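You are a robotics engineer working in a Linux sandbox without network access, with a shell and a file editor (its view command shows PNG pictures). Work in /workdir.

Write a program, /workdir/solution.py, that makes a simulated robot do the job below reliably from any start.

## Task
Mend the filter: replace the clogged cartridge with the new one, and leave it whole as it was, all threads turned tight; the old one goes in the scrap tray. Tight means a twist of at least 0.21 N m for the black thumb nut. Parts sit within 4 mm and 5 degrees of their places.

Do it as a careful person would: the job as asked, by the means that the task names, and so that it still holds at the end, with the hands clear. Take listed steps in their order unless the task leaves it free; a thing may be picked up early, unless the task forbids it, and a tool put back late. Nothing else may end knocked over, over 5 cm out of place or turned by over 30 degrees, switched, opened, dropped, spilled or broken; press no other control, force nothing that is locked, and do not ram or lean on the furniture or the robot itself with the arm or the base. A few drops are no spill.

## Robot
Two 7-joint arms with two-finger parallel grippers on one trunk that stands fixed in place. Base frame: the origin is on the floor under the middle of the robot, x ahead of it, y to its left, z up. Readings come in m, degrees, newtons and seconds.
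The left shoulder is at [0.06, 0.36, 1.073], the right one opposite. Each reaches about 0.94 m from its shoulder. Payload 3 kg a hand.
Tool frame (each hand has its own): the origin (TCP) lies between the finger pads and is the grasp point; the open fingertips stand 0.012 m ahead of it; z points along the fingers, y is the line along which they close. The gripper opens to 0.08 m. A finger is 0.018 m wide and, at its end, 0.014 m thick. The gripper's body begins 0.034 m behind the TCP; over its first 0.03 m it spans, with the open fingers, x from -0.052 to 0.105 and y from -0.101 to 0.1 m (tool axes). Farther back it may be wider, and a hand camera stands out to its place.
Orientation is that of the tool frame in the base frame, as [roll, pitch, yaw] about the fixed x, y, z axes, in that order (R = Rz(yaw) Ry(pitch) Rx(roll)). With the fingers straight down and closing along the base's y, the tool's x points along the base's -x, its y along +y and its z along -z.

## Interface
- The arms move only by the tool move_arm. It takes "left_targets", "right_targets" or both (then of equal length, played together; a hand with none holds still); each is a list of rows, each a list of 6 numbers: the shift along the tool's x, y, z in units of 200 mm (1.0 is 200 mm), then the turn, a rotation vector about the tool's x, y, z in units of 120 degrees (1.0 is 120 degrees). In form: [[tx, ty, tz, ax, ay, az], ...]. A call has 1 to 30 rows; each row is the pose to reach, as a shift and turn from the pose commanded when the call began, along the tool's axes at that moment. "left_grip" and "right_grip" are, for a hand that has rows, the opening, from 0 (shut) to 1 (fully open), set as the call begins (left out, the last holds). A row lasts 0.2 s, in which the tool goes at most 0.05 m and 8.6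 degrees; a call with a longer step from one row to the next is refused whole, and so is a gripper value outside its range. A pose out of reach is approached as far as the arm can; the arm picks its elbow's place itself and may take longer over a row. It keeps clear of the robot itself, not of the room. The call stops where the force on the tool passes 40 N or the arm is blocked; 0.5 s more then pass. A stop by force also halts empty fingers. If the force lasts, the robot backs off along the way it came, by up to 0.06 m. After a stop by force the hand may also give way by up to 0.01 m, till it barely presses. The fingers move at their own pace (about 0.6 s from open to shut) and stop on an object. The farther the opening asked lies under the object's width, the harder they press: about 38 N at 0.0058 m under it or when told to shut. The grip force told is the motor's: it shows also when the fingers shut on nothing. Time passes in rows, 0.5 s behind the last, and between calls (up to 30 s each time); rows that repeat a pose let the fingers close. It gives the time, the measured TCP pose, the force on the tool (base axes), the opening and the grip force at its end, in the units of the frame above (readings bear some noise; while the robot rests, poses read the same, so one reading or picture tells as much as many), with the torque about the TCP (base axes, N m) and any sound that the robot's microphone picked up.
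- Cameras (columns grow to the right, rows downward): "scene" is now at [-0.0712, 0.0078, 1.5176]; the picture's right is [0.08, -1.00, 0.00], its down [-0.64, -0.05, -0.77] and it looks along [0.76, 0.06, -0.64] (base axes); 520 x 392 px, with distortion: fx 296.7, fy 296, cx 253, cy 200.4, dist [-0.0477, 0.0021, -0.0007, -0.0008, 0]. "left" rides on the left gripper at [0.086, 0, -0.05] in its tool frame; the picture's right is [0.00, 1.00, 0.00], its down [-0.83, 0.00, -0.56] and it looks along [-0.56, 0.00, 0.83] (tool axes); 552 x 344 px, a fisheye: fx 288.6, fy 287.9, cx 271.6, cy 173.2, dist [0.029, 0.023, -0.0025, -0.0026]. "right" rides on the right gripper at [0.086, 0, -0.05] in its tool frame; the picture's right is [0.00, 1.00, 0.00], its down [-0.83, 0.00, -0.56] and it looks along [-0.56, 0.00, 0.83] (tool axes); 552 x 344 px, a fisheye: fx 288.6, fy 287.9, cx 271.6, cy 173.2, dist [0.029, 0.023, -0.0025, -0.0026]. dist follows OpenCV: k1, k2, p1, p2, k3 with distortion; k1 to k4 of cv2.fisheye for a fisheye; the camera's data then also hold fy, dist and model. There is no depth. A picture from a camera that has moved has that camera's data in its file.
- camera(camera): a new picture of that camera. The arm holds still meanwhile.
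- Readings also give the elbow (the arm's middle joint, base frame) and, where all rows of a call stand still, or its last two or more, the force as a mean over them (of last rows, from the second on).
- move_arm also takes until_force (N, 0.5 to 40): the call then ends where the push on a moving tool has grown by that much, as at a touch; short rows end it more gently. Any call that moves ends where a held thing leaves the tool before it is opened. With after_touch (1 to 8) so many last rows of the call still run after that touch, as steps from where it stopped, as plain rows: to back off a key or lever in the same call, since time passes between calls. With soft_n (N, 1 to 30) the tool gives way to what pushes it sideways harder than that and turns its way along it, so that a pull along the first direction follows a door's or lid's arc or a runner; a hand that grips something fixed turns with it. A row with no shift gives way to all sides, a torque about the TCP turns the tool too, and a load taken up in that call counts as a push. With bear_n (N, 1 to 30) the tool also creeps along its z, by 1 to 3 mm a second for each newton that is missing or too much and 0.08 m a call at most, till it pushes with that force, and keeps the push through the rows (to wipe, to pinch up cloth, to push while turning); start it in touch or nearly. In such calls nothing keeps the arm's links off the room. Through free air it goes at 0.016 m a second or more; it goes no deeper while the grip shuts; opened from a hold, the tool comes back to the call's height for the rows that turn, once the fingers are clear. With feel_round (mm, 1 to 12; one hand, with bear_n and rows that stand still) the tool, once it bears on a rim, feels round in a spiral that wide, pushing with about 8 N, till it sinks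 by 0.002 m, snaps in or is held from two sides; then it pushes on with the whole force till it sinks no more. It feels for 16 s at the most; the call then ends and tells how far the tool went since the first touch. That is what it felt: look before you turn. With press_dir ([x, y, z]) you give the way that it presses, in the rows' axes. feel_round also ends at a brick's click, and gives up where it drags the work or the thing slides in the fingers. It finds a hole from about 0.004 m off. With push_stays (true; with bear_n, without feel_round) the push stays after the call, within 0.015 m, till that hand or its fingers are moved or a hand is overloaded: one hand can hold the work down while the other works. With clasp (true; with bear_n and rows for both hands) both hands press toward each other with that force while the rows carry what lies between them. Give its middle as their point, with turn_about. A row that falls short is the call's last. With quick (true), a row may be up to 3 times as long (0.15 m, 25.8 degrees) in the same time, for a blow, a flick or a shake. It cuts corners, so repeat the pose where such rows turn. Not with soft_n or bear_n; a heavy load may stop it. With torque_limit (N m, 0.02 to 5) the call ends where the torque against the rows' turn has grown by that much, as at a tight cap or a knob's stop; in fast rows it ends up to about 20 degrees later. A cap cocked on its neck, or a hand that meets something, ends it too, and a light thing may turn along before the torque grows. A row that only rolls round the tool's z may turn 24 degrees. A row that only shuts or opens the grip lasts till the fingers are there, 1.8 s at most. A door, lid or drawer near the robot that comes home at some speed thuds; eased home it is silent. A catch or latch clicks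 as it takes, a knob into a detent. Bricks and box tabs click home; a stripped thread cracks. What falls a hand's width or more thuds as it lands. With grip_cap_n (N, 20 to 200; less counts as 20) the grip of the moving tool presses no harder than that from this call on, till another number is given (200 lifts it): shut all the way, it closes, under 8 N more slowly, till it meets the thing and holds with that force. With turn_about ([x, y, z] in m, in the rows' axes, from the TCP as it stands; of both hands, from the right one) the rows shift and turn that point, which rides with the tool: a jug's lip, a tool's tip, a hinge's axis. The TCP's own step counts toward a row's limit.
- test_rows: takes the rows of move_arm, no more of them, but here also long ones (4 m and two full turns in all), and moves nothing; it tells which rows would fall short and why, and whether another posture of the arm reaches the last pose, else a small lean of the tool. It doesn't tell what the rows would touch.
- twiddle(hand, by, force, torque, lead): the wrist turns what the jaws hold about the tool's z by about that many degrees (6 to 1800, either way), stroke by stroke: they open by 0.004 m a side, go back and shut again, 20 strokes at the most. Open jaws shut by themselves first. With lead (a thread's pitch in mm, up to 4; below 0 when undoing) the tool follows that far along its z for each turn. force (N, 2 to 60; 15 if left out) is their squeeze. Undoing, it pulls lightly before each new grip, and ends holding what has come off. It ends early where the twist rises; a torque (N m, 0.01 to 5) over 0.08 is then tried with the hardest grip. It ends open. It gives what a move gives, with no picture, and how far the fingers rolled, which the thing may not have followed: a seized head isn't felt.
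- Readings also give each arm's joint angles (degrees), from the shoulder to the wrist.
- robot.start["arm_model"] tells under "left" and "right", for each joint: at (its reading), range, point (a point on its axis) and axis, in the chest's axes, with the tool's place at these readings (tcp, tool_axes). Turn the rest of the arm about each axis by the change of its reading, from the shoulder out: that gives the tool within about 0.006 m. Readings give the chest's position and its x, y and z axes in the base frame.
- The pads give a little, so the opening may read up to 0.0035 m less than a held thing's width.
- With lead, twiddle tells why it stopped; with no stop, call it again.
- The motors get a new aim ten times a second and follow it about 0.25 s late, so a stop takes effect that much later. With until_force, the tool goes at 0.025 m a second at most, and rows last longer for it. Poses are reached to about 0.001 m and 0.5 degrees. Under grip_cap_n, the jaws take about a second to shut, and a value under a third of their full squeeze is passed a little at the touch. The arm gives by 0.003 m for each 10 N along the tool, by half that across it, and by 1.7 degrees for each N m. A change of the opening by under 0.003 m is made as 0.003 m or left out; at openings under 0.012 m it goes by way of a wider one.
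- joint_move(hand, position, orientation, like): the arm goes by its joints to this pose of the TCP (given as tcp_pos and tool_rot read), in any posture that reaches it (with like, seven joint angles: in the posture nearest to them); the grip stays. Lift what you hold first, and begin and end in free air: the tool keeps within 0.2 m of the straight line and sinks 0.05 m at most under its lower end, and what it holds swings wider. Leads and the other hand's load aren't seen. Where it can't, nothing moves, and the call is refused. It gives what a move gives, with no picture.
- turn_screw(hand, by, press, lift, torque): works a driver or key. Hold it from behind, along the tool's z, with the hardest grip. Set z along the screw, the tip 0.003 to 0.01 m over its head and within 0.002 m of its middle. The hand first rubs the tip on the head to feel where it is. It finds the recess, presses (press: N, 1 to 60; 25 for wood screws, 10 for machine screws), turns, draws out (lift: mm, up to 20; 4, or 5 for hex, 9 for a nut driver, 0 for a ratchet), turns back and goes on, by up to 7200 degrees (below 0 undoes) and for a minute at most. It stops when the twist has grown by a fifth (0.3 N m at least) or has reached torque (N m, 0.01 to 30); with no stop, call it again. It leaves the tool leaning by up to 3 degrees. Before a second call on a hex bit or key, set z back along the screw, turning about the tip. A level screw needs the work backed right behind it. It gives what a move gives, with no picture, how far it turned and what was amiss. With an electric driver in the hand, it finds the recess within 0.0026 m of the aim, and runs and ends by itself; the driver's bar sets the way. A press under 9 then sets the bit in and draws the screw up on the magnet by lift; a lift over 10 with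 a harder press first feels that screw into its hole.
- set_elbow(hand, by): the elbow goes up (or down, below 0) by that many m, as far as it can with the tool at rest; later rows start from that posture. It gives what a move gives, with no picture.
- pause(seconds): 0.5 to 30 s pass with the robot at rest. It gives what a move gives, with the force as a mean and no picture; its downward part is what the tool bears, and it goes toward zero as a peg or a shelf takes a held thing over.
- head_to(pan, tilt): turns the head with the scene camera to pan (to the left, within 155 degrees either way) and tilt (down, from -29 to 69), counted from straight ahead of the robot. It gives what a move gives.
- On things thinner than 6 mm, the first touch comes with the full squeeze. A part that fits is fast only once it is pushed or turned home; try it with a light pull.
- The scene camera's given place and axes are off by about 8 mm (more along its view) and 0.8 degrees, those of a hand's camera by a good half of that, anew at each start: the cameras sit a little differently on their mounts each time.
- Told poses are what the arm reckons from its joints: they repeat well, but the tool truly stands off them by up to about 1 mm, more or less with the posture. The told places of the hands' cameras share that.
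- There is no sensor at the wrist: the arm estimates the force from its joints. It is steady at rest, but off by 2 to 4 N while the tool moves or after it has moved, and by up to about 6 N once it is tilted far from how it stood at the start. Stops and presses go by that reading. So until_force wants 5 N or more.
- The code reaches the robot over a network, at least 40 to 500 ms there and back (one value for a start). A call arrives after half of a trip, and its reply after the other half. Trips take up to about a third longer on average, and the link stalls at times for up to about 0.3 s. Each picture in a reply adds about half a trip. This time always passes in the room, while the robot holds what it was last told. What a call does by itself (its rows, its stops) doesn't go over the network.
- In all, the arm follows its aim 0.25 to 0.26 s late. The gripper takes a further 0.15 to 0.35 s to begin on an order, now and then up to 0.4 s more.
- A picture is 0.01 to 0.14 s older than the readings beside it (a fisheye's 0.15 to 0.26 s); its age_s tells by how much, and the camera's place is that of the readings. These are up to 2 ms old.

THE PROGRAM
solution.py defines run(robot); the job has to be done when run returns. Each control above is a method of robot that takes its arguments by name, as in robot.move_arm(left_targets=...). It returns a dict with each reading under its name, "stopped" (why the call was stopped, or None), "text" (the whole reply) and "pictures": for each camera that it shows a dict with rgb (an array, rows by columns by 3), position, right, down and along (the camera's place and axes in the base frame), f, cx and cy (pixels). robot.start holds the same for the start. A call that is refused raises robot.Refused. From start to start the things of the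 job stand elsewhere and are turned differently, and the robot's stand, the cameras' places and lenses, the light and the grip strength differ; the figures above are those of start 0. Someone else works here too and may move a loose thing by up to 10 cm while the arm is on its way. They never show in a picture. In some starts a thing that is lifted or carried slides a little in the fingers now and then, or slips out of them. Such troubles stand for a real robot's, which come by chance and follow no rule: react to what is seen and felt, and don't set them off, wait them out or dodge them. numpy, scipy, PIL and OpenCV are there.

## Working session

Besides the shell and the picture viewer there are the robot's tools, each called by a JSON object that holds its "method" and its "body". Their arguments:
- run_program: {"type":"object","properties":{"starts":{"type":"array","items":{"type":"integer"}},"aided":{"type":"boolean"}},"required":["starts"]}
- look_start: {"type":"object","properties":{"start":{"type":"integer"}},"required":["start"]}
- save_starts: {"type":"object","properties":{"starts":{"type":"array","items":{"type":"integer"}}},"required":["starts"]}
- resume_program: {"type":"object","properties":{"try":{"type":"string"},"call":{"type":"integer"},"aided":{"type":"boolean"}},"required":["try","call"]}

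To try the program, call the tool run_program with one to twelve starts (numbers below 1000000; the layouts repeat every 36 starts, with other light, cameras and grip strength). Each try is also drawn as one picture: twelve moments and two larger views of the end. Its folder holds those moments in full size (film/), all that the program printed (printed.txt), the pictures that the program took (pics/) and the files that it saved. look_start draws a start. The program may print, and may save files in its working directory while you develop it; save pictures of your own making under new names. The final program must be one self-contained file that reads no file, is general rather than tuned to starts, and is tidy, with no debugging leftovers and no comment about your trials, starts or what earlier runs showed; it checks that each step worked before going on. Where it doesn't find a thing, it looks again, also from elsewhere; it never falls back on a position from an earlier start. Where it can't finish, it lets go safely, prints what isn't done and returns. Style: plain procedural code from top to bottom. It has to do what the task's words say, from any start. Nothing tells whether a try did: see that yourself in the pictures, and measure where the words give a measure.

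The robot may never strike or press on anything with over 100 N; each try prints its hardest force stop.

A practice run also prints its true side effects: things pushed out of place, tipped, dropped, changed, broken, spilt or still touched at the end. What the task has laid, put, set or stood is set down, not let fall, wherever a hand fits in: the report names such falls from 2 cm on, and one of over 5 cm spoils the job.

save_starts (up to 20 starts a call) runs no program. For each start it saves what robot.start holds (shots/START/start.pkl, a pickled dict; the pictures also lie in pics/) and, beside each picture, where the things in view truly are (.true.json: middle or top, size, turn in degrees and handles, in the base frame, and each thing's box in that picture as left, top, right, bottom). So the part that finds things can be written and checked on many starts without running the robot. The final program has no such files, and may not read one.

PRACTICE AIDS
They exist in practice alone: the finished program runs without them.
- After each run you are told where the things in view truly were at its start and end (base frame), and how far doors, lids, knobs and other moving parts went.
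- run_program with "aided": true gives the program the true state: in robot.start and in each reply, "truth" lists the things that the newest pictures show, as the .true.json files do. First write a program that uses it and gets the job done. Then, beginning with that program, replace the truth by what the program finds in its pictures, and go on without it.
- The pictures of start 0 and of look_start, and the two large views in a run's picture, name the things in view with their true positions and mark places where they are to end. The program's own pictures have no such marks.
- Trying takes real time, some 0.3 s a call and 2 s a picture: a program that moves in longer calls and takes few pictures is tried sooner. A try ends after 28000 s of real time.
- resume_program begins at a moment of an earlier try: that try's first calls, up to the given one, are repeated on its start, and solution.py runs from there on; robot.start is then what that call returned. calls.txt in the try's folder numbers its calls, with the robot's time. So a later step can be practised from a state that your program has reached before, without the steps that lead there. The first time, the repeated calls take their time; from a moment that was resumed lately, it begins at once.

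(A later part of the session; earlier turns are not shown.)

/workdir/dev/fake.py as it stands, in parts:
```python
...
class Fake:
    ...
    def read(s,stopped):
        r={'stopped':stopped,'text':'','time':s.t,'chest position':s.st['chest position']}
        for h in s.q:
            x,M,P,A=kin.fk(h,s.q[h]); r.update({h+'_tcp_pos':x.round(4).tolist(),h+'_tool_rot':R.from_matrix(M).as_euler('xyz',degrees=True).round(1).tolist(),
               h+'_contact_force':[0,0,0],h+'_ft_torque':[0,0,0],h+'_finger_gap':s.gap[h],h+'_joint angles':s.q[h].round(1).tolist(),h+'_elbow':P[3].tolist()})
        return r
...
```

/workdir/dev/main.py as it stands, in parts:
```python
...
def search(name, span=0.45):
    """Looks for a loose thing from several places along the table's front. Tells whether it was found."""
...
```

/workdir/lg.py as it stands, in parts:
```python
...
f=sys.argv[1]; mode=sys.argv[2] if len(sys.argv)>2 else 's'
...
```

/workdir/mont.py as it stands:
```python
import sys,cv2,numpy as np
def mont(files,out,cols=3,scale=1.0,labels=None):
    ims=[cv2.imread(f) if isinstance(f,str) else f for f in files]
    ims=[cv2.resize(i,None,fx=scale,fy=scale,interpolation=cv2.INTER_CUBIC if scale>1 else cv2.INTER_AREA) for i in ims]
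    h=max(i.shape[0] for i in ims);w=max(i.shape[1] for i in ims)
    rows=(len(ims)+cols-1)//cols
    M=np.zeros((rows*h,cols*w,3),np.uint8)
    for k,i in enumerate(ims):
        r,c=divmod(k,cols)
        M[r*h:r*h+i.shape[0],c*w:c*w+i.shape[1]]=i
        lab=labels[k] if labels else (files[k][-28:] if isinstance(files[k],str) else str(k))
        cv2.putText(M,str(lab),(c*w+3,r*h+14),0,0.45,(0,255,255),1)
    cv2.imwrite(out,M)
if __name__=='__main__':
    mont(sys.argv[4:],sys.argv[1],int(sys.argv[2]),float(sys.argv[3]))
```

{"method": "run_program", "body": {"starts": [0,2,4,7,9,11,14,16,20,24,27,33], "aided": true}}

```text
start 0: the program ran to its end; ended at 425 s after 115 calls; force stops 0; side effects: filter disc on the floor; picture: runs/020_start0/film.png
truly, at the start (base frame, m): new cartridge middle [0.807, -0.16, 0.876], turned -47.0 degrees; black carbon block middle [0.754, -0.024, 0.946], turned -45.0 degrees; blue sealing disc middle [0.754, -0.024, 0.972], turned -45.0 degrees; clear filter housing middle [0.754, -0.024, 0.929], turned -45.0 degrees; black thumb nut middle [0.754, -0.024, 0.993], turned -45.0 degrees; clogged cartridge middle [0.754, -0.024, 0.9], turned -45.0 degrees; filter scrap top [0.627, 0.153, 0.854], turned -45.0 degrees; scrap tray middle [0.627, 0.153, 0.863], turned -45.0 degrees; water filter base middle [0.754, -0.024, 0.925], turned -45.0 degrees
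truly, at the end (base frame, m): new cartridge middle [0.807, -0.16, 0.876], turned -47.0 degrees; black carbon block middle [0.754, -0.024, 0.946], turned -45.0 degrees; blue sealing disc middle [0.458, 0.256, 0.006], turned 104.0 degrees; clear filter housing middle [0.859, -0.25, 0.905], turned -63.0 degrees; black thumb nut middle [0.665, -0.084, 0.859], turned -95.0 degrees; clogged cartridge middle [0.754, -0.024, 0.9], turned -45.0 degrees; filter scrap top [0.627, 0.153, 0.854], turned -45.0 degrees; scrap tray middle [0.627, 0.153, 0.863], turned -45.0 degrees
truly, parts that move: top beach drawer slides from 0 (shut) to 290 (open) mm: 0 at the start, 0 to 0 on the way, 0 at the end; second beach drawer slides from 0 (shut) to 290 (open) mm: 0 at the start, 0 to 0 on the way, 0 at the end; water bottle pump slides from 0 (shut) to 22 (open) mm: -0 at the start, -0 to -0 on the way, -0 at the end; top table linen drawer slides from 0 (shut) to 290 (open) mm: 0 at the start, 0 to 0 on the way, 0 at the end
The sealing disc slipped out of the fingers.
The filter is not mended: the sealing disc is not to be seen standing on the table. On the rod: clogged cartridge, carbon block.

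start 2: the program ran to its end; ended at 721 s after 299 calls; force stops 0; side effects: none; picture: runs/020_start2/film.png
truly, at the start (base frame, m): new cartridge middle [0.665, -0.222, 0.876], turned -12.0 degrees; black carbon block middle [0.766, -0.05, 0.946], turned -90.0 degrees; blue sealing disc middle [0.766, -0.05, 0.972], turned -90.0 degrees; clear filter housing middle [0.766, -0.05, 0.929], turned -90.0 degrees; black thumb nut middle [0.766, -0.05, 0.993], turned -90.0 degrees; clogged cartridge middle [0.766, -0.05, 0.9], turned -90.0 degrees; filter scrap top [0.801, 0.165, 0.854], turned -90.0 degrees; water filter base middle [0.766, -0.05, 0.925], turned -90.0 degrees; water bottle with pump middle [0.848, -0.52, 1.09], turned -90.0 degrees; water filter leaflet middle [0.957, -0.084, 0.983], turned -90.0 degrees
truly, at the end (base frame, m): new cartridge middle [0.665, -0.222, 0.876], turned -12.0 degrees; black carbon block middle [0.661, -0.021, 0.87], turned -79.0 degrees; blue sealing disc middle [0.692, 0.055, 0.856], turned -100.0 degrees; clear filter housing middle [0.764, -0.2, 0.905], turned -95.0 degrees; black thumb nut middle [0.661, -0.095, 0.859], turned -142.0 degrees; clogged cartridge middle [0.722, 0.099, 0.876], turned -45.0 degrees; filter scrap top [0.801, 0.165, 0.854], turned -90.0 degrees; water bottle with pump middle [0.848, -0.52, 1.09], turned -90.0 degrees
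truly, parts that move: top beach drawer slides from 0 (shut) to 290 (open) mm: 0 at the start, 0 to 0 on the way, 0 at the end; second beach drawer slides from 0 (shut) to 290 (open) mm: 0 at the start, 0 to 0 on the way, 0 at the end; water bottle pump slides from 0 (shut) to 22 (open) mm: -0 at the start, -0 to -0 on the way, -0 at the end; top table linen drawer slides from 0 (shut) to 290 (open) mm: 0 at the start, 0 to 0 on the way, 0 at the end
The housing slipped out of the fingers.
The housing slipped out of the fingers.
The sealing disc slipped out of the fingers.
The clogged cartridge slipped out of the fingers.
The clogged cartridge slipped out of the fingers.
The filter is not mended: the clogged cartridge cannot be set down. On the rod: nothing.

start 4: the program ran to its end; ended at 373 s after 93 calls; force stops 0; side effects: none; picture: runs/020_start4/film.png
truly, at the start (base frame, m): new cartridge middle [0.639, -0.256, 0.876], turned 155.0 degrees; black carbon block middle [0.716, -0.05, 0.946], turned -90.0 degrees; blue sealing disc middle [0.716, -0.05, 0.972], turned -90.0 degrees; clear filter housing middle [0.716, -0.05, 0.929], turned -90.0 degrees; black thumb nut middle [0.716, -0.05, 0.993], turned -90.0 degrees; clogged cartridge middle [0.716, -0.05, 0.9], turned -90.0 degrees; filter scrap top [0.751, 0.165, 0.854], turned -90.0 degrees; scrap tray middle [0.751, 0.165, 0.863], turned -90.0 degrees; water bottle with pump middle [0.798, -0.52, 1.09], turned -90.0 degrees; water filter base middle [0.716, -0.05, 0.925], turned -90.0 degrees
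truly, at the end (base frame, m): new cartridge middle [0.639, -0.256, 0.876], turned 155.0 degrees; black carbon block middle [0.716, -0.049, 0.946], turned -81.0 degrees; blue sealing disc middle [0.716, -0.051, 0.972], turned -81.0 degrees; clear filter housing middle [0.721, -0.072, 1.005], turned -80.0 degrees; black thumb nut middle [0.642, -0.156, 0.859], turned -115.0 degrees; clogged cartridge middle [0.716, -0.05, 0.9], turned -89.0 degrees; filter scrap top [0.751, 0.165, 0.854], turned -90.0 degrees; water bottle with pump middle [0.798, -0.52, 1.09], turned -90.0 degrees; scrap tray middle [0.751, 0.165, 0.863], turned -90.0 degrees; water bottle pump middle [0.836, -0.52, 1.365], slid to -0.0 (shut 0.0, open 0.022)
truly, parts that move: top beach drawer slides from 0 (shut) to 290 (open) mm: 0 at the start, 0 to 0 on the way, 0 at the end; top table linen drawer slides from 0 (shut) to 290 (open) mm: 0 at the start, 0 to 0 on the way, 0 at the end; second beach drawer slides from 0 (shut) to 290 (open) mm: 0 at the start, 0 to 0 on the way, 0 at the end; water bottle pump slides from 0 (shut) to 22 (open) mm: -0 at the start, -0 to -0 on the way, -0 at the end
The housing slipped out of the fingers.
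The filter is not mended: the right hand has no way back. On the rod: clogged cartridge, carbon block, sealing disc.

start 7: the program ran to its end; ended at 383 s after 98 calls; force stops 0; side effects: none; picture: runs/020_start7/film.png
truly, at the start (base frame, m): new cartridge middle [0.658, -0.199, 0.876], turned -129.0 degrees; black carbon block middle [0.716, -0.05, 0.946], turned -90.0 degrees; blue sealing disc middle [0.716, -0.05, 0.972], turned -90.0 degrees; clear filter housing middle [0.716, -0.05, 0.929], turned -90.0 degrees; black thumb nut middle [0.716, -0.05, 0.993], turned -90.0 degrees; clogged cartridge middle [0.716, -0.05, 0.9], turned -90.0 degrees; filter scrap top [0.751, 0.165, 0.854], turned -90.0 degrees; water bottle with pump middle [0.798, -0.52, 1.09], turned -90.0 degrees; water filter base middle [0.716, -0.05, 0.925], turned -90.0 degrees
truly, at the end (base frame, m): new cartridge middle [0.658, -0.199, 0.876], turned -129.0 degrees; black carbon block middle [0.716, -0.05, 0.946], turned -90.0 degrees; blue sealing disc middle [0.716, -0.05, 0.972], turned -90.0 degrees; clear filter housing middle [0.729, -0.19, 0.879], turned 47.0 degrees; black thumb nut middle [0.626, -0.125, 0.859], turned -106.0 degrees; clogged cartridge middle [0.716, -0.05, 0.9], turned -90.0 degrees; filter scrap top [0.751, 0.165, 0.854], turned -90.0 degrees; water bottle with pump middle [0.798, -0.52, 1.09], turned -90.0 degrees; water bottle pump middle [0.836, -0.52, 1.365], slid to -0.0 (shut 0.0, open 0.022); scrap tray middle [0.751, 0.165, 0.863], turned -90.0 degrees
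truly, parts that move: top beach drawer slides from 0 (shut) to 290 (open) mm: 0 at the start, 0 to 0 on the way, 0 at the end; second beach drawer slides from 0 (shut) to 290 (open) mm: 0 at the start, 0 to 0 on the way, 0 at the end; top table linen drawer slides from 0 (shut) to 290 (open) mm: 0 at the start, 0 to 0 on the way, 0 at the end; water bottle pump slides from 0 (shut) to 22 (open) mm: -0 at the start, -0 to -0 on the way, -0 at the end
The housing slipped out of the fingers.
The filter is not mended: the housing is not to be seen standing on the table. On the rod: clogged cartridge, carbon block, sealing disc.

start 9: the program ran to its end; ended at 513 s after 185 calls; force stops 0; side effects: none; picture: runs/020_start9/film.png
truly, at the start (base frame, m): new cartridge middle [0.672, -0.042, 0.876], turned 98.0 degrees; black carbon block middle [0.766, 0.1, 0.946], turned -90.0 degrees; blue sealing disc middle [0.766, 0.1, 0.972], turned -90.0 degrees; clear filter housing middle [0.766, 0.1, 0.929], turned -90.0 degrees; black thumb nut middle [0.766, 0.1, 0.993], turned -90.0 degrees; clogged cartridge middle [0.766, 0.1, 0.9], turned -90.0 degrees; filter scrap top [0.801, 0.315, 0.854], turned -90.0 degrees; water bottle with pump middle [0.848, -0.37, 1.09], turned -90.0 degrees
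truly, at the end (base frame, m): new cartridge middle [0.672, -0.042, 0.876], turned 98.0 degrees; black carbon block middle [0.629, 0.162, 0.87], turned -88.0 degrees; blue sealing disc middle [0.691, 0.22, 0.856], turned -118.0 degrees; clear filter housing middle [0.797, -0.052, 0.905], turned -102.0 degrees; black thumb nut middle [0.661, 0.041, 0.859], turned 67.0 degrees; clogged cartridge middle [0.766, 0.1, 0.9], turned -90.0 degrees; filter scrap top [0.801, 0.315, 0.854], turned -90.0 degrees; water bottle with pump middle [0.848, -0.37, 1.09], turned -90.0 degrees; scrap tray middle [0.801, 0.315, 0.863], turned -90.0 degrees
truly, parts that move: top beach drawer slides from 0 (shut) to 290 (open) mm: 0 at the start, 0 to 0 on the way, 0 at the end; second beach drawer slides from 0 (shut) to 290 (open) mm: 0 at the start, 0 to 0 on the way, 0 at the end; top table linen drawer slides from 0 (shut) to 290 (open) mm: 0 at the start, 0 to 0 on the way, 0 at the end; water bottle pump slides from 0 (shut) to 22 (open) mm: -0 at the start, -0 to -0 on the way, -0 at the end
The housing slipped out of the fingers.
The sealing disc slipped out of the fingers.
The carbon block slipped out of the fingers.
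The filter is not mended: the carbon block is not to be seen standing on the table. On the rod: clogged cartridge.

start 11: the program ran to its end; ended at 492 s after 177 calls; force stops 0; side effects: none; picture: runs/020_start11/film.png
truly, at the start (base frame, m): new cartridge middle [0.665, -0.085, 0.876], turned 138.0 degrees; black carbon block middle [0.716, 0.1, 0.946], turned -90.0 degrees; blue sealing disc middle [0.716, 0.1, 0.972], turned -90.0 degrees; clear filter housing middle [0.716, 0.1, 0.929], turned -90.0 degrees; black thumb nut middle [0.716, 0.1, 0.993], turned -90.0 degrees; clogged cartridge middle [0.716, 0.1, 0.9], turned -90.0 degrees; filter scrap top [0.751, 0.315, 0.854], turned -90.0 degrees; water bottle with pump middle [0.798, -0.37, 1.09], turned -90.0 degrees; scrap tray middle [0.751, 0.315, 0.863], turned -90.0 degrees
truly, at the end (base frame, m): new cartridge middle [0.665, -0.085, 0.876], turned 138.0 degrees; black carbon block middle [0.716, 0.1, 0.946], turned -90.0 degrees; blue sealing disc middle [0.742, 0.195, 0.856], turned 73.0 degrees; clear filter housing middle [0.746, -0.049, 0.905], turned -105.0 degrees; black thumb nut middle [0.626, 0.025, 0.859], turned 57.0 degrees; clogged cartridge middle [0.716, 0.1, 0.9], turned -90.0 degrees; filter scrap top [0.751, 0.315, 0.854], turned -90.0 degrees; water bottle with pump middle [0.798, -0.37, 1.09], turned -90.0 degrees; scrap tray middle [0.751, 0.315, 0.863], turned -90.0 degrees; water bottle pump middle [0.836, -0.37, 1.365], slid to -0.0 (shut 0.0, open 0.022)
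truly, parts that move: top beach drawer slides from 0 (shut) to 290 (open) mm: 0 at the start, 0 to 0 on the way, 0 at the end; second beach drawer slides from 0 (shut) to 290 (open) mm: 0 at the start, 0 to 0 on the way, 0 at the end; top table linen drawer slides from 0 (shut) to 290 (open) mm: 0 at the start, 0 to 0 on the way, 0 at the end; water bottle pump slides from 0 (shut) to 22 (open) mm: -0 at the start, -0 to -0 on the way, -0 at the end
The housing slipped out of the fingers.
The housing slipped out of the fingers.
The sealing disc slipped out of the fingers.
The filter is not mended: the sealing disc could not be brought to its place. On the rod: clogged cartridge, carbon block.

start 14: the program ran to its end; ended at 590 s after 206 calls; force stops 0; side effects: none; picture: runs/020_start14/film.png
truly, at the start (base frame, m): new cartridge middle [0.8, -0.192, 0.876], turned -136.0 degrees; black carbon block middle [0.766, 0.05, 0.946], turned -90.0 degrees; blue sealing disc middle [0.766, 0.05, 0.972], turned -90.0 degrees; clear filter housing middle [0.766, 0.05, 0.929], turned -90.0 degrees; black thumb nut middle [0.766, 0.05, 0.993], turned -90.0 degrees; clogged cartridge middle [0.766, 0.05, 0.9], turned -90.0 degrees; filter scrap top [0.801, 0.265, 0.854], turned -90.0 degrees; water bottle with pump middle [0.848, -0.42, 1.09], turned -90.0 degrees; water filter base middle [0.766, 0.05, 0.925], turned -90.0 degrees; water bottle pump middle [0.886, -0.42, 1.365], slid to -0.0 (shut 0.0, open 0.022); scrap tray middle [0.801, 0.265, 0.863], turned -90.0 degrees
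truly, at the end (base frame, m): new cartridge middle [0.8, -0.192, 0.876], turned -136.0 degrees; black carbon block middle [0.766, 0.05, 0.946], turned -90.0 degrees; blue sealing disc middle [0.731, 0.12, 0.867], turned -73.0 degrees; clear filter housing middle [0.692, -0.326, 0.905], turned -126.0 degrees; black thumb nut middle [0.677, -0.011, 0.859], turned 30.0 degrees; clogged cartridge middle [0.766, 0.05, 0.9], turned -90.0 degrees; filter scrap top [0.801, 0.265, 0.854], turned -90.0 degrees; water bottle with pump middle [0.848, -0.42, 1.09], turned -90.0 degrees; scrap tray middle [0.801, 0.265, 0.863], turned -90.0 degrees; water bottle pump middle [0.886, -0.42, 1.365], slid to -0.0 (shut 0.0, open 0.022)
truly, parts that move: water bottle pump slides from 0 (shut) to 22 (open) mm: -0 at the start, -0 to -0 on the way, -0 at the end; top beach drawer slides from 0 (shut) to 290 (open) mm: 0 at the start, 0 to 0 on the way, 0 at the end; second beach drawer slides from 0 (shut) to 290 (open) mm: 0 at the start, 0 to 0 on the way, 0 at the end; top table linen drawer slides from 0 (shut) to 290 (open) mm: 0 at the start, 0 to 0 on the way, 0 at the end; second table linen drawer slides from 0 (shut) to 290 (open) mm: 0 at the start, 0 to 0 on the way, 0 at the end
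The thumb nut slipped out of the fingers.
The housing slipped out of the fingers.
The sealing disc slipped out of the fingers.
The filter is not mended: the sealing disc could not be brought to its place. On the rod: clogged cartridge, carbon block.

start 16: the program ran to its end; ended at 543 s after 206 calls; force stops 0; side effects: none; picture: runs/020_start16/film.png
truly, at the start (base frame, m): new cartridge middle [0.652, -0.186, 0.876], turned -165.0 degrees; black carbon block middle [0.716, -0.05, 0.946], turned -90.0 degrees; blue sealing disc middle [0.716, -0.05, 0.972], turned -90.0 degrees; clear filter housing middle [0.716, -0.05, 0.929], turned -90.0 degrees; black thumb nut middle [0.716, -0.05, 0.993], turned -90.0 degrees; clogged cartridge middle [0.716, -0.05, 0.9], turned -90.0 degrees; filter scrap top [0.751, 0.165, 0.854], turned -90.0 degrees; scrap tray middle [0.751, 0.165, 0.863], turned -90.0 degrees
truly, at the end (base frame, m): new cartridge middle [0.652, -0.186, 0.876], turned -165.0 degrees; black carbon block middle [0.716, -0.05, 0.946], turned -90.0 degrees; blue sealing disc middle [0.716, -0.051, 0.972], turned -90.0 degrees; clear filter housing middle [0.717, -0.23, 0.905], turned -104.0 degrees; black thumb nut middle [0.774, -0.161, 0.859], turned 168.0 degrees; clogged cartridge middle [0.716, -0.05, 0.9], turned -90.0 degrees; filter scrap top [0.751, 0.165, 0.854], turned -90.0 degrees; water bottle with pump middle [0.798, -0.52, 1.09], turned -90.0 degrees; water bottle pump middle [0.836, -0.52, 1.365], slid to -0.0 (shut 0.0, open 0.022); scrap tray middle [0.751, 0.165, 0.863], turned -90.0 degrees
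truly, parts that move: top beach drawer slides from 0 (shut) to 290 (open) mm: 0 at the start, 0 to 0 on the way, 0 at the end; water bottle pump slides from 0 (shut) to 22 (open) mm: -0 at the start, -0 to -0 on the way, -0 at the end; second beach drawer slides from 0 (shut) to 290 (open) mm: 0 at the start, 0 to 0 on the way, 0 at the end; top table linen drawer slides from 0 (shut) to 290 (open) mm: 0 at the start, 0 to 0 on the way, 0 at the end; second table linen drawer slides from 0 (shut) to 290 (open) mm: 0 at the start, 0 to 0 on the way, 0 at the end
The thumb nut slipped out of the fingers.
The housing slipped out of the fingers.
The sealing disc slipped out of the fingers.
The filter is not mended: the sealing disc is not to be seen standing on the table. On the rod: clogged cartridge, carbon block.

start 20: the program ran to its end; ended at 443 s after 132 calls; force stops 0; side effects: none; picture: runs/020_start20/film.png
truly, at the start (base frame, m): new cartridge middle [0.696, -0.103, 0.876], turned 3.0 degrees; black carbon block middle [0.766, 0.05, 0.946], turned -90.0 degrees; blue sealing disc middle [0.766, 0.05, 0.972], turned -90.0 degrees; clear filter housing middle [0.766, 0.05, 0.929], turned -90.0 degrees; black thumb nut middle [0.766, 0.05, 0.993], turned -90.0 degrees; clogged cartridge middle [0.766, 0.05, 0.9], turned -90.0 degrees; filter scrap top [0.801, 0.265, 0.854], turned -90.0 degrees; scrap tray middle [0.801, 0.265, 0.863], turned -90.0 degrees
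truly, at the end (base frame, m): new cartridge middle [0.696, -0.103, 0.876], turned 3.0 degrees; black carbon block middle [0.766, 0.05, 0.946], turned -90.0 degrees; blue sealing disc middle [0.766, 0.05, 0.972], turned -90.0 degrees; clear filter housing middle [0.845, -0.117, 0.879], turned -169.0 degrees; black thumb nut middle [0.689, 0.008, 0.859], turned 74.0 degrees; clogged cartridge middle [0.766, 0.05, 0.9], turned -90.0 degrees; filter scrap top [0.801, 0.265, 0.854], turned -90.0 degrees; water bottle with pump middle [0.848, -0.42, 1.09], turned -90.0 degrees; scrap tray middle [0.801, 0.265, 0.863], turned -90.0 degrees; water bottle pump middle [0.886, -0.42, 1.365], slid to -0.0 (shut 0.0, open 0.022)
truly, parts that move: top beach drawer slides from 0 (shut) to 290 (open) mm: 0 at the start, 0 to 0 on the way, 0 at the end; water bottle pump slides from 0 (shut) to 22 (open) mm: -0 at the start, -0 to -0 on the way, -0 at the end; top table linen drawer slides from 0 (shut) to 290 (open) mm: 0 at the start, 0 to 0 on the way, 0 at the end
The thumb nut slipped out of the fingers.
The housing slipped out of the fingers.
The filter is not mended: the housing is not to be seen standing on the table. On the rod: clogged cartridge, carbon block, sealing disc.

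start 24: the program ran to its end; ended at 461 s after 143 calls; force stops 0; side effects: none; picture: runs/020_start24/film.png
truly, at the start (base frame, m): new cartridge middle [0.804, -0.06, 0.876], turned -54.0 degrees; black carbon block middle [0.766, 0.1, 0.946], turned -90.0 degrees; blue sealing disc middle [0.766, 0.1, 0.972], turned -90.0 degrees; clear filter housing middle [0.766, 0.1, 0.929], turned -90.0 degrees; black thumb nut middle [0.766, 0.1, 0.993], turned -90.0 degrees; clogged cartridge middle [0.766, 0.1, 0.9], turned -90.0 degrees; filter scrap top [0.801, 0.315, 0.854], turned -90.0 degrees; water bottle with pump middle [0.848, -0.37, 1.09], turned -90.0 degrees; water filter base middle [0.766, 0.1, 0.925], turned -90.0 degrees
truly, at the end (base frame, m): new cartridge middle [0.804, -0.06, 0.876], turned -54.0 degrees; black carbon block middle [0.767, 0.099, 0.946], turned -109.0 degrees; blue sealing disc middle [0.677, 0.19, 0.856], turned -97.0 degrees; clear filter housing middle [0.826, -0.183, 0.905], turned -134.0 degrees; black thumb nut middle [0.677, 0.04, 0.859], turned 31.0 degrees; clogged cartridge middle [0.766, 0.1, 0.9], turned -90.0 degrees; filter scrap top [0.801, 0.315, 0.854], turned -90.0 degrees; water bottle with pump middle [0.848, -0.37, 1.09], turned -90.0 degrees; scrap tray middle [0.801, 0.315, 0.863], turned -90.0 degrees
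truly, parts that move: top beach drawer slides from 0 (shut) to 290 (open) mm: 0 at the start, 0 to 0 on the way, 0 at the end; water bottle pump slides from 0 (shut) to 22 (open) mm: -0 at the start, -0 to -0 on the way, -0 at the end; second beach drawer slides from 0 (shut) to 290 (open) mm: 0 at the start, 0 to 0 on the way, 0 at the end; top table linen drawer slides from 0 (shut) to 290 (open) mm: 0 at the start, 0 to 0 on the way, 0 at the end
The carbon block slipped out of the fingers.
The filter is not mended: the carbon block is not to be seen standing on the table. On the rod: clogged cartridge.

start 27: the program ran to its end; ended at 418 s after 126 calls; force stops 0; side effects: none; picture: runs/020_start27/film.png
truly, at the start (base frame, m): new cartridge middle [0.645, -0.073, 0.876], turned -163.0 degrees; black carbon block middle [0.716, 0.05, 0.946], turned -90.0 degrees; blue sealing disc middle [0.716, 0.05, 0.972], turned -90.0 degrees; clear filter housing middle [0.716, 0.05, 0.929], turned -90.0 degrees; black thumb nut middle [0.716, 0.05, 0.993], turned -90.0 degrees; clogged cartridge middle [0.716, 0.05, 0.9], turned -90.0 degrees; filter scrap top [0.751, 0.265, 0.854], turned -90.0 degrees; water filter base middle [0.716, 0.05, 0.925], turned -90.0 degrees; water bottle with pump middle [0.798, -0.42, 1.09], turned -90.0 degrees; scrap tray middle [0.751, 0.265, 0.863], turned -90.0 degrees
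truly, at the end (base frame, m): new cartridge middle [0.645, -0.073, 0.876], turned -163.0 degrees; black carbon block middle [0.716, 0.051, 0.946], turned -98.0 degrees; blue sealing disc middle [0.716, 0.051, 0.972], turned -98.0 degrees; clear filter housing middle [0.809, -0.012, 0.879], turned -1.0 degrees; black thumb nut middle [0.613, 0.065, 0.859], turned -23.0 degrees; clogged cartridge middle [0.716, 0.05, 0.9], turned -90.0 degrees; filter scrap top [0.751, 0.265, 0.854], turned -90.0 degrees; water bottle with pump middle [0.798, -0.42, 1.09], turned -90.0 degrees; scrap tray middle [0.751, 0.265, 0.863], turned -90.0 degrees; water bottle pump middle [0.836, -0.42, 1.365], slid to -0.0 (shut 0.0, open 0.022)
truly, parts that move: water bottle pump slides from 0 (shut) to 22 (open) mm: -0 at the start, -0 to -0 on the way, -0 at the end; top beach drawer slides from 0 (shut) to 290 (open) mm: 0 at the start, 0 to 0 on the way, 0 at the end; second beach drawer slides from 0 (shut) to 290 (open) mm: 0 at the start, 0 to 0 on the way, 0 at the end; top table linen drawer slides from 0 (shut) to 290 (open) mm: 0 at the start, 0 to 0 on the way, 0 at the end
The housing slipped out of the fingers.
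The filter is not mended: the housing is not to be seen standing on the table. On the rod: clogged cartridge, carbon block, sealing disc.

start 33: the program ran to its end; ended at 424 s after 125 calls; force stops 0; side effects: none; picture: runs/020_start33/film.png
truly, at the start (base frame, m): new cartridge middle [0.66, -0.13, 0.876], turned -123.0 degrees; black carbon block middle [0.716, 0.05, 0.946], turned -90.0 degrees; clear filter housing middle [0.716, 0.05, 0.929], turned -90.0 degrees; black thumb nut middle [0.716, 0.05, 0.993], turned -90.0 degrees; clogged cartridge middle [0.716, 0.05, 0.9], turned -90.0 degrees; filter scrap top [0.751, 0.265, 0.854], turned -90.0 degrees
truly, at the end (base frame, m): new cartridge middle [0.66, -0.13, 0.876], turned -123.0 degrees; black carbon block middle [0.717, 0.05, 0.946], turned -90.0 degrees; blue sealing disc middle [0.716, 0.049, 0.972], turned -90.0 degrees; clear filter housing middle [0.716, 0.048, 0.95], turned -91.0 degrees; black thumb nut middle [0.625, -0.026, 0.859], turned 65.0 degrees; clogged cartridge middle [0.716, 0.05, 0.9], turned -90.0 degrees; filter scrap top [0.751, 0.265, 0.854], turned -90.0 degrees; water bottle with pump middle [0.798, -0.42, 1.09], turned -90.0 degrees; scrap tray middle [0.751, 0.265, 0.863], turned -90.0 degrees; water bottle pump middle [0.836, -0.42, 1.365], slid to -0.0 (shut 0.0, open 0.022)
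truly, parts that move: top beach drawer slides from 0 (shut) to 290 (open) mm: 0 at the start, 0 to 0 on the way, 0 at the end; second beach drawer slides from 0 (shut) to 290 (open) mm: 0 at the start, 0 to 0 on the way, 0 at the end; top table linen drawer slides from 0 (shut) to 290 (open) mm: 0 at the start, 0 to 0 on the way, 0 at the end; water bottle pump slides from 0 (shut) to 22 (open) mm: -0 at the start, -0 to -0 on the way, -0 at the end
The thumb nut slipped out of the fingers.
The housing slipped out of the fingers.
The filter is not mended: the housing is not to be seen standing on the table. On the rod: clogged cartridge, carbon block, sealing disc.
```

```bash
cd /workdir; cp dev/main.py solution.py; for d in runs/020_*; do echo "${d#runs/020_}: $(grep -h EMU $d/log.txt | sed -E 's/ *EMU //; s/clogged cartridge/old/; s/(sealing|carbon|thumb) //; s/, /,/g; s/.tilt.,//' | tr '\n' ';')"; done; cat > t.py <<'E'
import re,glob,json,cv2
from mont import mont
F=[];L=[]
for s in (4,7,20,27,33,9,11,14,16,24,2,0):
    run=f'020_start{s}'; fs=sorted(glob.glob(f'runs/{run}/pics/*.png'),key=lambda f:int(f.split('/')[-1].split('_')[0])); fs=[f for f in fs if '/000_' not in f]
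    k=max(i for i,f in enumerate(fs) if 'scene' in f); F.append(fs[min(k+2,len(fs)-1)]); L.append(str(s))
mont(F,'m1.png',3,.75,L)
E
python3 t.py
```

```text
start0: disc from rod tcp [-91,22,182] -> ([-296,281,-844],0);
start11: housing from rod tcp [-3,-1,257] -> ([1,0,79],0);housing from rod tcp [-4,0,231] -> ([-1,-1,79],0);disc from rod tcp [-56,107,183] -> ([26,95,6],0);
start14: nut from table tcp [-89,-60,59] -> ([-90,-61,9],0);housing from rod tcp [-4,0,257] -> ([0,0,79],0);disc from rod tcp [-76,107,182] -> ([-36,70,17],35);
start16: nut from rod tcp [5,-91,178] -> ([57,-110,9],0);housing from rod tcp [-3,0,209] -> ([0,0,79],0);disc from rod tcp [-3,0,181] -> ([0,-1,122],0);
start2: housing from rod tcp [-3,-1,257] -> ([-1,0,79],0);housing from rod tcp [-3,-1,176] -> ([0,0,79],0);disc from rod tcp [-74,107,182] -> ([-74,111,6],0);old from rod tcp [-1,0,147] -> ([1,0,50],0);old from rod tcp [0,0,169] -> ([0,0,50],0);
start20: nut from rod tcp [-108,-55,179] -> ([-77,-41,9],0);housing from rod tcp [11,-150,257] -> ([79,-166,29],90);
start24: 
start27: housing from rod tcp [10,-135,256] -> ([93,-62,29],90);
start33: nut from table tcp [-90,-75,59] -> ([-91,-77,9],0);housing from rod tcp [9,-134,258] -> ([-1,-2,100],7);
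start4: housing from rod tcp [-4,-138,257] -> ([-1,-41,157],46);
start7: housing from rod tcp [25,-139,257] -> ([14,-140,29],90);
start9: housing from rod tcp [-2,-1,199] -> ([-1,0,79],0);disc from rod tcp [-61,120,181] -> ([-40,78,6],0);block from rod tcp [-105,45,192] -> ([-137,61,20],90);Traceback (most recent call last):
  File "/workdir/t.py", line 6, in <module>
    k=max(i for i,f in enumerate(fs) if 'scene' in f); F.append(fs[min(k+2,len(fs)-1)]); L.append(str(s))
ValueError: max() iterable argument is empty
```

View /workdir/m1.png

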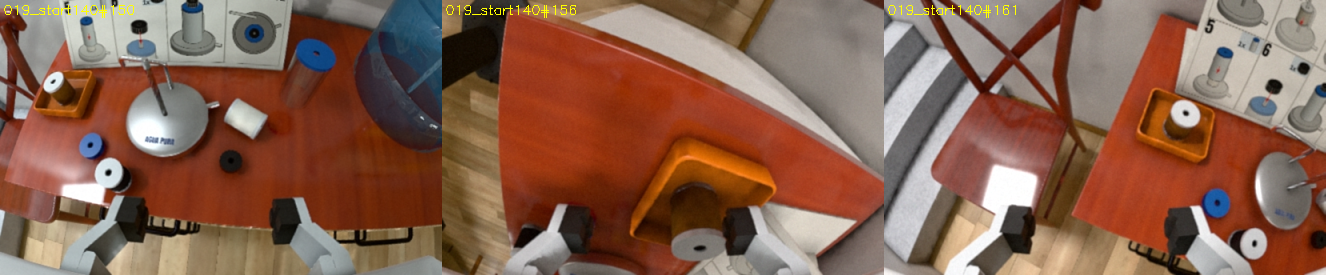

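```bash
cd /workdir; f(){ python3 lg.py $1 n $2 $3 | grep -v "= spot .* None" | cut -c1-150; }; grep -n "left the tool" runs/020_start24/log.txt | cut -c1-30; f 020_start24 108 124 | head -24; echo; grep -B2 -A16 "EMU sealing" runs/020_start16/log.txt | cut -c1-125; echo; python3 lg.py 020_start2 v 205 300 | grep -v "= spot .* None" | cut -c1-110 | tail -32
```

```text
174:  #106 mv L rows=11 t=400 
  #108 mv L rows=3 t=403 [0.7676 0.1000 1.0865] h7.2 l56.9 gap62.9  F [-3,1,0]
  > search block
   #109 mv L rows=6 t=404 [0.5933 0.1016 1.0698] h0.7 l57.3 gap62.9  F [-2,0,0]
   #112 mv L rows=5 t=408 [0.5929 0.2209 1.1103] h12.9 l56.8 gap62.9  F [-2,0,1]
   #115 mv L rows=8 t=413 [0.5199 0.4404 1.1106] h35.5 l57.1 gap62.9  F [-2,1,0]
   #116 mv R rows=15 t=417 [0.5940 -0.0190 1.1092] h5.5 l56.8 gap79.0  F [0,1,2]
   #118 cam right    = spot block [0.7521 0.3868 0.8900] err(-14.9 287.8)
  < search True
 > take block 0.015
  #119 joint_move L position=(0.480,0.440,1.110) orientation=(180.000,0.000,180.000) like=(-8,-23,-2,136) t=422 [0.4802 0.4402 1.1102] h180.1 l-0.1 ga
  #120 mv L rows=1 grip=0.787 t=423 [0.4802 0.4403 1.1102] h180.0 l-0.1 gap62.9 Tz0.21 F [-1,2,0]
  #121 mv R rows=15 t=426 [0.5222 -0.4409 1.1087] h-35.9 l56.9 gap79.0  F [-1,2,1]
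  #122 mv L rows=12 t=430 [0.7518 0.3848 0.9235] h121.9 l0.0 gap62.9 Tz0.17 F [-1,0,0]
  > search block

  #106 cam scene
  #1106 cam left
  EMU sealing disc from rod tcp [-3, 0, 181] -> ([0, -1, 122], 'tilt', 0)
  #106 mv L rows=6 t=401 [0.7135 -0.0507 1.0309] h-4.5 l50.0 gap62.8  F [3, -1, 2] J [15, 30, 21, 95, -79, 29, -92] STOP:the 
 ! lift Slipped()
 > recover
  #107 mv L rows=1 grip=0.787 t=404 [0.7136 -0.0507 1.0308] h-4.5 l50.0 gap62.8  F [3, -1, 2] J [15, 30, 21, 95, -79, 29, -92
  #108 mv L rows=3 t=405 [0.7136 -0.0505 1.0758] h-4.5 l49.9 gap62.8  F [1, 0, 3] J [14, 27, 23, 95, -72, 31, -98] 
  > search sealing disc
   #109 mv L rows=18 t=410 [0.5214 0.4401 1.1116] h35.6 l56.9 gap62.8  F [1, 0, 1] J [-11, -29, 0, 153, -88, 20, -79] 
   #110 mv R rows=14 t=413 [0.5538 -0.0519 1.0692] h5.4 l57.0 gap78.5  F [2, -3, -2] J [7, -4, 24, 134, -98, 21, -65] 
   #112 cam right t=0
   = spot sealing disc None 
   #113 mv R rows=14 t=419 [0.5210 -0.4404 1.1087] h-35.9 l56.7 gap78.5  F [2, 1, -2] J [-13, -28, 1, 154, -87, 20, -78] 
   #114 mv L rows=13 t=422 [0.5544 0.0670 1.1086] h-3.7 l56.8 gap62.8  F [2, -1, 1] J [8, -10, 22, 135, -87, 19, -76] 
   #116 cam left t=0
   = spot sealing disc None 
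   #117 mv L rows=13 t=427 [0.5192 0.4403 1.1106] h36.2 l57.2 gap62.8  F [1, -1, 1] J [-10, -29, -1, 154, -89, 21, -77] 
   #118 mv R rows=10 t=430 [0.5564 -0.1725 1.1096] h-6.6 l56.9 gap78.5  F [2, -3, -1] J [2, -17, 17, 142, -86, 18, -76] 

  ! park Stuck('the old cannot be set down') #255 t679
 ! discard Stuck('the old cannot be set down') #255 t679
! carry Stuck('the old cannot be set down') #255 t679
> give_up #255 t679
 > park #255 t679
  = parking_place old [0.6614 0.1148 0.9020]
  > set_down [0.6614 0.1148 0.9020] #255 t679
   #257 mv L rows=2 uf=9 t=684 [0.6619 0.1140 0.9049] h-1.7 l57.0 gap40.2  F [-3,4,0] STOP:r2 force
   #258 mv L rows=1 uf=9 t=685 [0.6619 0.1144 0.9048] h-1.7 l57.0 gap40.2  F [-2,4,0] STOP:r1 force
   #259 mv L rows=1 uf=9 t=686 [0.6618 0.1145 0.9047] h-1.7 l57.0 gap40.2  F [-4,3,0] STOP:r1 force
  < set_down False
  = parking_place old [0.6614 0.2048 0.9020]
  > set_down [0.6614 0.2048 0.9020] #260 t687
   #262 mv L rows=2 uf=9 t=692 [0.6620 0.2037 0.9044] h12.7 l57.1 gap40.2  F [-4,2,1] STOP:r2 force
   #263 mv L rows=1 uf=9 t=693 [0.6618 0.2038 0.9044] h12.7 l57.1 gap40.2  F [-3,4,2] STOP:r1 force
   #264 mv L rows=1 uf=9 t=694 [0.6616 0.2038 0.9044] h12.7 l57.1 gap40.2  F [-3,4,2] STOP:r1 force
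  < set_down False
  = parking_place old [0.7514 0.0548 0.9020]
  > set_down [0.7514 0.0548 0.9020] #265 t696
   #267 mv L rows=2 uf=9 t=701 [0.7524 0.0539 0.9042] h3.2 l57.3 gap40.2  F [-4,4,0] STOP:r2 force
   #268 mv L rows=1 uf=9 t=702 [0.7519 0.0543 0.9042] h3.4 l57.1 gap40.2  F [-2,4,1] STOP:r1 force
   #269 mv L rows=1 uf=9 t=703 [0.7519 0.0542 0.9042] h3.4 l57.3 gap40.2  F [-3,4,0] STOP:r1 force
  < set_down False
  = parking_place old [0.7214 0.0998 0.9020]
  > set_down [0.7214 0.0998 0.9020] #270 t704
   #272 mv L rows=2 uf=9 t=709 [0.7218 0.0988 0.9042] h29.7 l57.1 gap40.2  F [-3,3,0] STOP:r2 force
   #273 mv L rows=1 uf=9 t=710 [0.7225 0.0988 0.9042] h29.7 l57.1 gap40.2  F [-2,3,2] STOP:r1 force
   #274 mv L rows=1 uf=9 t=711 [0.7222 0.0989 0.9041] h29.9 l57.2 gap40.2  F [-3,3,2] STOP:r1 force
  < set_down False
 ! park Stuck('the old cannot be set down') #275 t712
 #276 mv L rows=3 uf=8 t=715 [0.7228 0.0992 0.9042] h29.9 l57.2 gap40.2  F [-4,2,1] STOP:r2 force
END t=721 #279 t721
```

```bash
cd /workdir; python3 lg.py 020_start2 n 196 236 | grep -v "= spot .* None" | sed -E 's/ F \[.*\]//' | cut -c1-120 | head -48; cat > t.py <<'E'
import re,glob,json,cv2
from mont import mont
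F=[];L=[]
for s in (4,7,20,27,33,9,11,14,24):
    run=f'020_start{s}'; fs=sorted(glob.glob(f'runs/{run}/pics/*.png'),key=lambda f:int(f.split('/')[-1].split('_')[0])); fs=[f for f in fs if '/000_' not in f]
    ks=[i for i,f in enumerate(fs) if 'scene' in f]; F.append(fs[min(ks[-1]+2,len(fs)-1)] if ks else fs[-8]); L.append(str(s))
mont(F,'m1.png',3,.75,L)
E
python3 t.py
```

```text
  #196 mv L rows=1 grip=0.000 t=576 [0.7667 -0.0503 0.9152] h-9.2 l56.9 gap41.0 
 < take True
 > lift
  #197 cam scene   #197 mv L rows=18 t=580 [0.7666 -0.0499 1.0194] h-9.2 l56.9 gap63.2  STOP:the held thing left the too
 ! lift Slipped()
 > recover
  #198 mv L rows=1 grip=0.787 t=584 [0.7666 -0.0501 1.0190] h-9.2 l56.9 gap63.2 
  #199 mv L rows=3 t=585 [0.7663 -0.0505 1.0638] h-9.2 l56.8 gap63.2 
 > take old 0.015
  #200 mv L rows=19 t=590 [0.5198 0.4406 1.1079] h36.3 l56.9 gap63.2 
  #201 mv L rows=1 grip=0.787 t=590 [0.5199 0.4403 1.1080] h36.3 l56.9 gap63.2 
  #202 mv L rows=19 t=595 [0.7668 -0.0499 1.0334] h-9.7 l57.0 gap63.2 
  #204 cam left   = spot base [0.7664 -0.0502 0.8675] err(0.4 -0.2)
  #205 mv L rows=1 t=598 [0.7669 -0.0497 1.0337] h-8.9 l57.1 gap63.2 
  #206 mv L rows=4 uf=14 t=603 [0.7666 -0.0508 0.9148] h-8.9 l57.1 gap63.2 
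  #207 mv L rows=1 t=604 [0.7658 -0.0498 0.9151] h-8.8 l57.2 gap63.2 
  #208 mv L rows=1 t=605 [0.7667 -0.0507 0.9146] h-9.6 l57.0 gap63.2 
  #209 mv L rows=1 grip=0.000 t=606 [0.7667 -0.0505 0.9146] h-9.7 l56.7 gap41.3 
 < take True
 > lift
  #210 mv L rows=18 t=611 [0.7669 -0.0502 1.0547] h-9.6 l56.7 gap40.6 
 > discard
  #211 mv L rows=7 t=613 [0.7141 0.1497 1.0545] h5.5 l56.9 gap40.6 
  #212 mv L rows=3 t=614 [0.7156 0.1497 0.9899] h6.1 l56.9 gap40.6 
  #214 cam left   = spot tray [0.7991 0.1790 0.8760] err(-1.9 14.0)
  > set_down [0.7991 0.1790 0.9060]
   #215 mv L rows=4 t=618 [0.7997 0.1787 0.9244] h13.5 l57.4 gap40.6 
   #216 mv L rows=2 uf=9 t=620 [0.7991 0.1789 0.9090] h12.7 l57.1 gap40.6  STOP:r2 force
   #217 mv L rows=1 uf=9 t=622 [0.7991 0.1788 0.9090] h12.8 l57.1 gap40.6  STOP:r1 force
   #218 mv L rows=1 uf=9 t=623 [0.7989 0.1787 0.9090] h12.8 l57.1 gap40.6  STOP:r1 force
   #219 mv L rows=2 t=624 [0.7987 0.1797 0.9441] h12.8 l57.0 gap40.6 
  < set_down False
  #220 mv L rows=4 t=625 [0.7171 0.1590 0.9899] h14.1 l57.1 gap40.6 
  #222 cam left   = spot tray [0.7991 0.1650 0.8760] err(-1.9 0.0)
  > set_down [0.7991 0.1650 0.9060]
   #223 mv L rows=4 t=629 [0.7998 0.1646 0.9242] h12.0 l57.0 gap40.6 
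   #224 mv L rows=2 uf=9 t=631 [0.7995 0.1643 0.9091] h12.0 l57.2 gap40.6  STOP:r2 force
   #225 mv L rows=1 uf=9 t=632 [0.7996 0.1645 0.9091] h12.3 l56.9 gap40.6  STOP:r1 force
   #226 mv L rows=1 uf=9 t=633 [0.7995 0.1643 0.9091] h12.3 l56.9 gap40.6  STOP:r1 force
   #227 mv L rows=2 t=634 [0.7993 0.1644 0.9445] h12.3 l56.9 gap40.6 
  < set_down False
  #228 mv L rows=4 t=636 [0.7164 0.1476 0.9893] h12.3 l56.9 gap40.6 
  #230 cam left   = spot tray [0.7991 0.1650 0.8760] err(-1.9 0.0)
  > set_down [0.7991 0.1650 0.9060]
   #231 mv L rows=4 t=640 [0.7991 0.1641 0.9250] h12.3 l57.0 gap40.6 
   #232 mv L rows=2 uf=9 t=642 [0.8002 0.1650 0.9090] h12.3 l57.2 gap40.6  STOP:r2 force
   #233 mv L rows=1 uf=9 t=643 [0.7998 0.1650 0.9091] h12.3 l57.2 gap40.6  STOP:r1 force
   #234 mv L rows=1 uf=9 t=644 [0.7996 0.1648 0.9089] h12.3 l57.4 gap40.6  STOP:r1 force
```

View /workdir/m1.png

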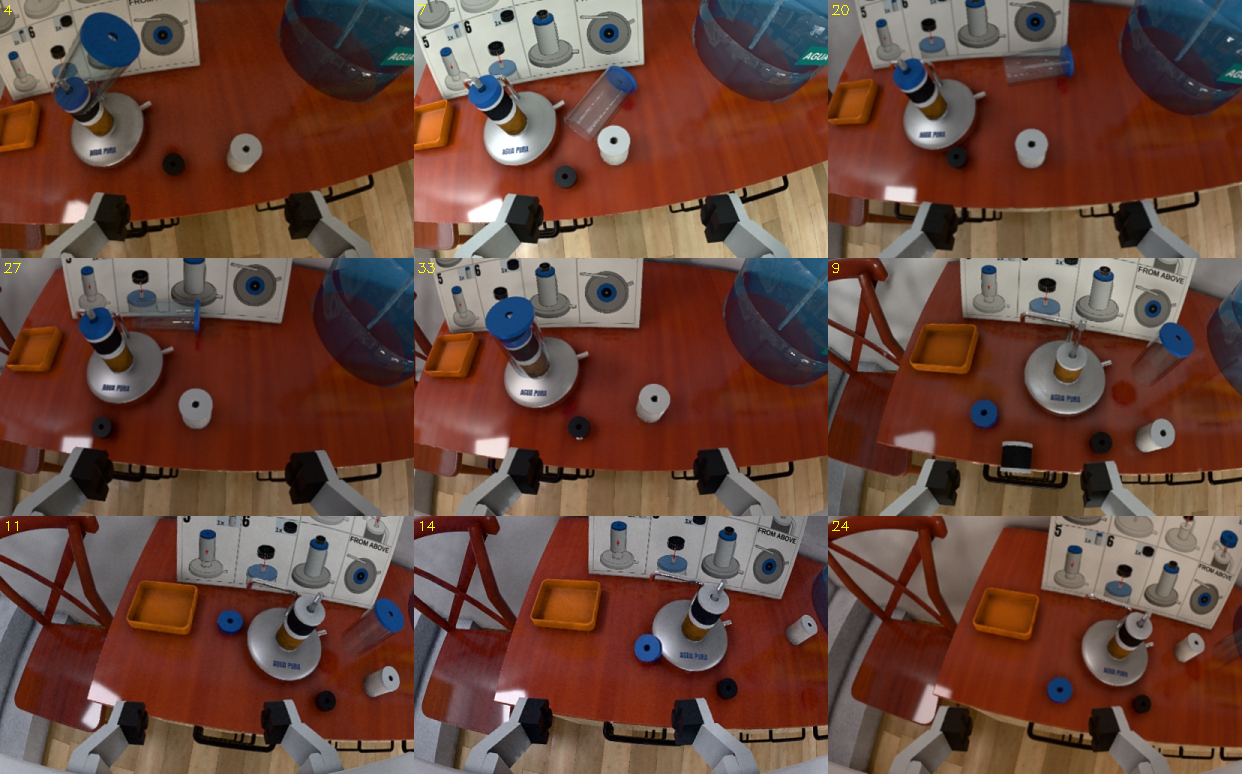

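```bash
cd /workdir; cat > pic.py <<'E'
import sys,glob,re,json,cv2,numpy as np
from mont import mont
def pics(run):
    calls=[int(m[1]) for l in open(f'runs/{run}/log.txt') if (m:=re.match(r' *#(\d+) cam',l))]
    files=[f for f in sorted(glob.glob(f'runs/{run}/pics/*.png'),key=lambda f:int(f.split('/')[-1].split('_')[0])) if '/000_' not in f]
    return dict(zip(calls,files))
def load(f):
    d=json.load(open(f[:-4]+'.json')); d={k:(np.array(v) if isinstance(v,list) else v) for k,v in d.items()}
    d['rgb']=cv2.imread(f)[...,::-1].copy(); return d
if __name__=='__main__':
    F=[];L=[]
    for a in sys.argv[3:]:
        if ':' in a: run,a=a.split(':')
        F.append(pics(run)[int(a)]); L.append(f'{run}#{a}')
    mont(F,'m1.png',int(sys.argv[1]),float(sys.argv[2]),L)
E
cat > t.py <<'E'
import re,glob,collections,numpy as np
# touch-down height against the commanded one, and failed fits of the held part
for d in sorted(glob.glob('runs/01[2489]*')+glob.glob('runs/020*')):
    L=open(d+'/log.txt').read().split('\n'); out=[]; name=None
    for i,l in enumerate(L):
        if m:=re.match(r' *> (carry|unscrew) (\w+ ?\w*)',l): name=m[2]
        if '> set_down' in l:
            zs=[]
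            for k in L[i+1:i+14]:
                if 'until_force=9' in k: zs.append(float(re.search(r'\[\S+ \S+ (\S+)\]',k)[1]))
                elif zs: break
                elif m:=re.search(r'\[\S+ \S+ (\S+)\]',k): hover=float(m[1])
            if zs and abs(zs[-1]-(hover-.03))>.0035: out.append(f'{name} {1000*(zs[-1]-hover+.03):.0f}')
        if re.search(r'= fit (new|carbon|sealing|housing|thumb).* None',l) and any('aim_at_rod' in k for k in L[i-12:i]): out.append(l.strip())
    if out: print(d,out)
E
python3 t.py; python3 pic.py 2 .8 020_start2:214 019_start111:$(grep -A5 "> discard" runs/019_start111/log.txt | grep -m1 -oE "#[0-9]+ cam" | tr -dc 0-9)
```

```text
runs/012_start36 ['right 6']
runs/012_start55 ['left 5']
runs/012_start64 ['thumb nut 6']
runs/014_start84 ['housing park 5']
runs/020_start2 ['clogged cartridge 15', 'clogged cartridge 15', 'clogged cartridge 14', 'clogged cartridge 14', 'clogged cartridge 14', 'clogged cartridge 14', 'clogged cartridge 13', 'clogged cartridge 14', 'clogged cartridge 13', 'clogged cartridge 13', 'clogged cartridge 13']
```

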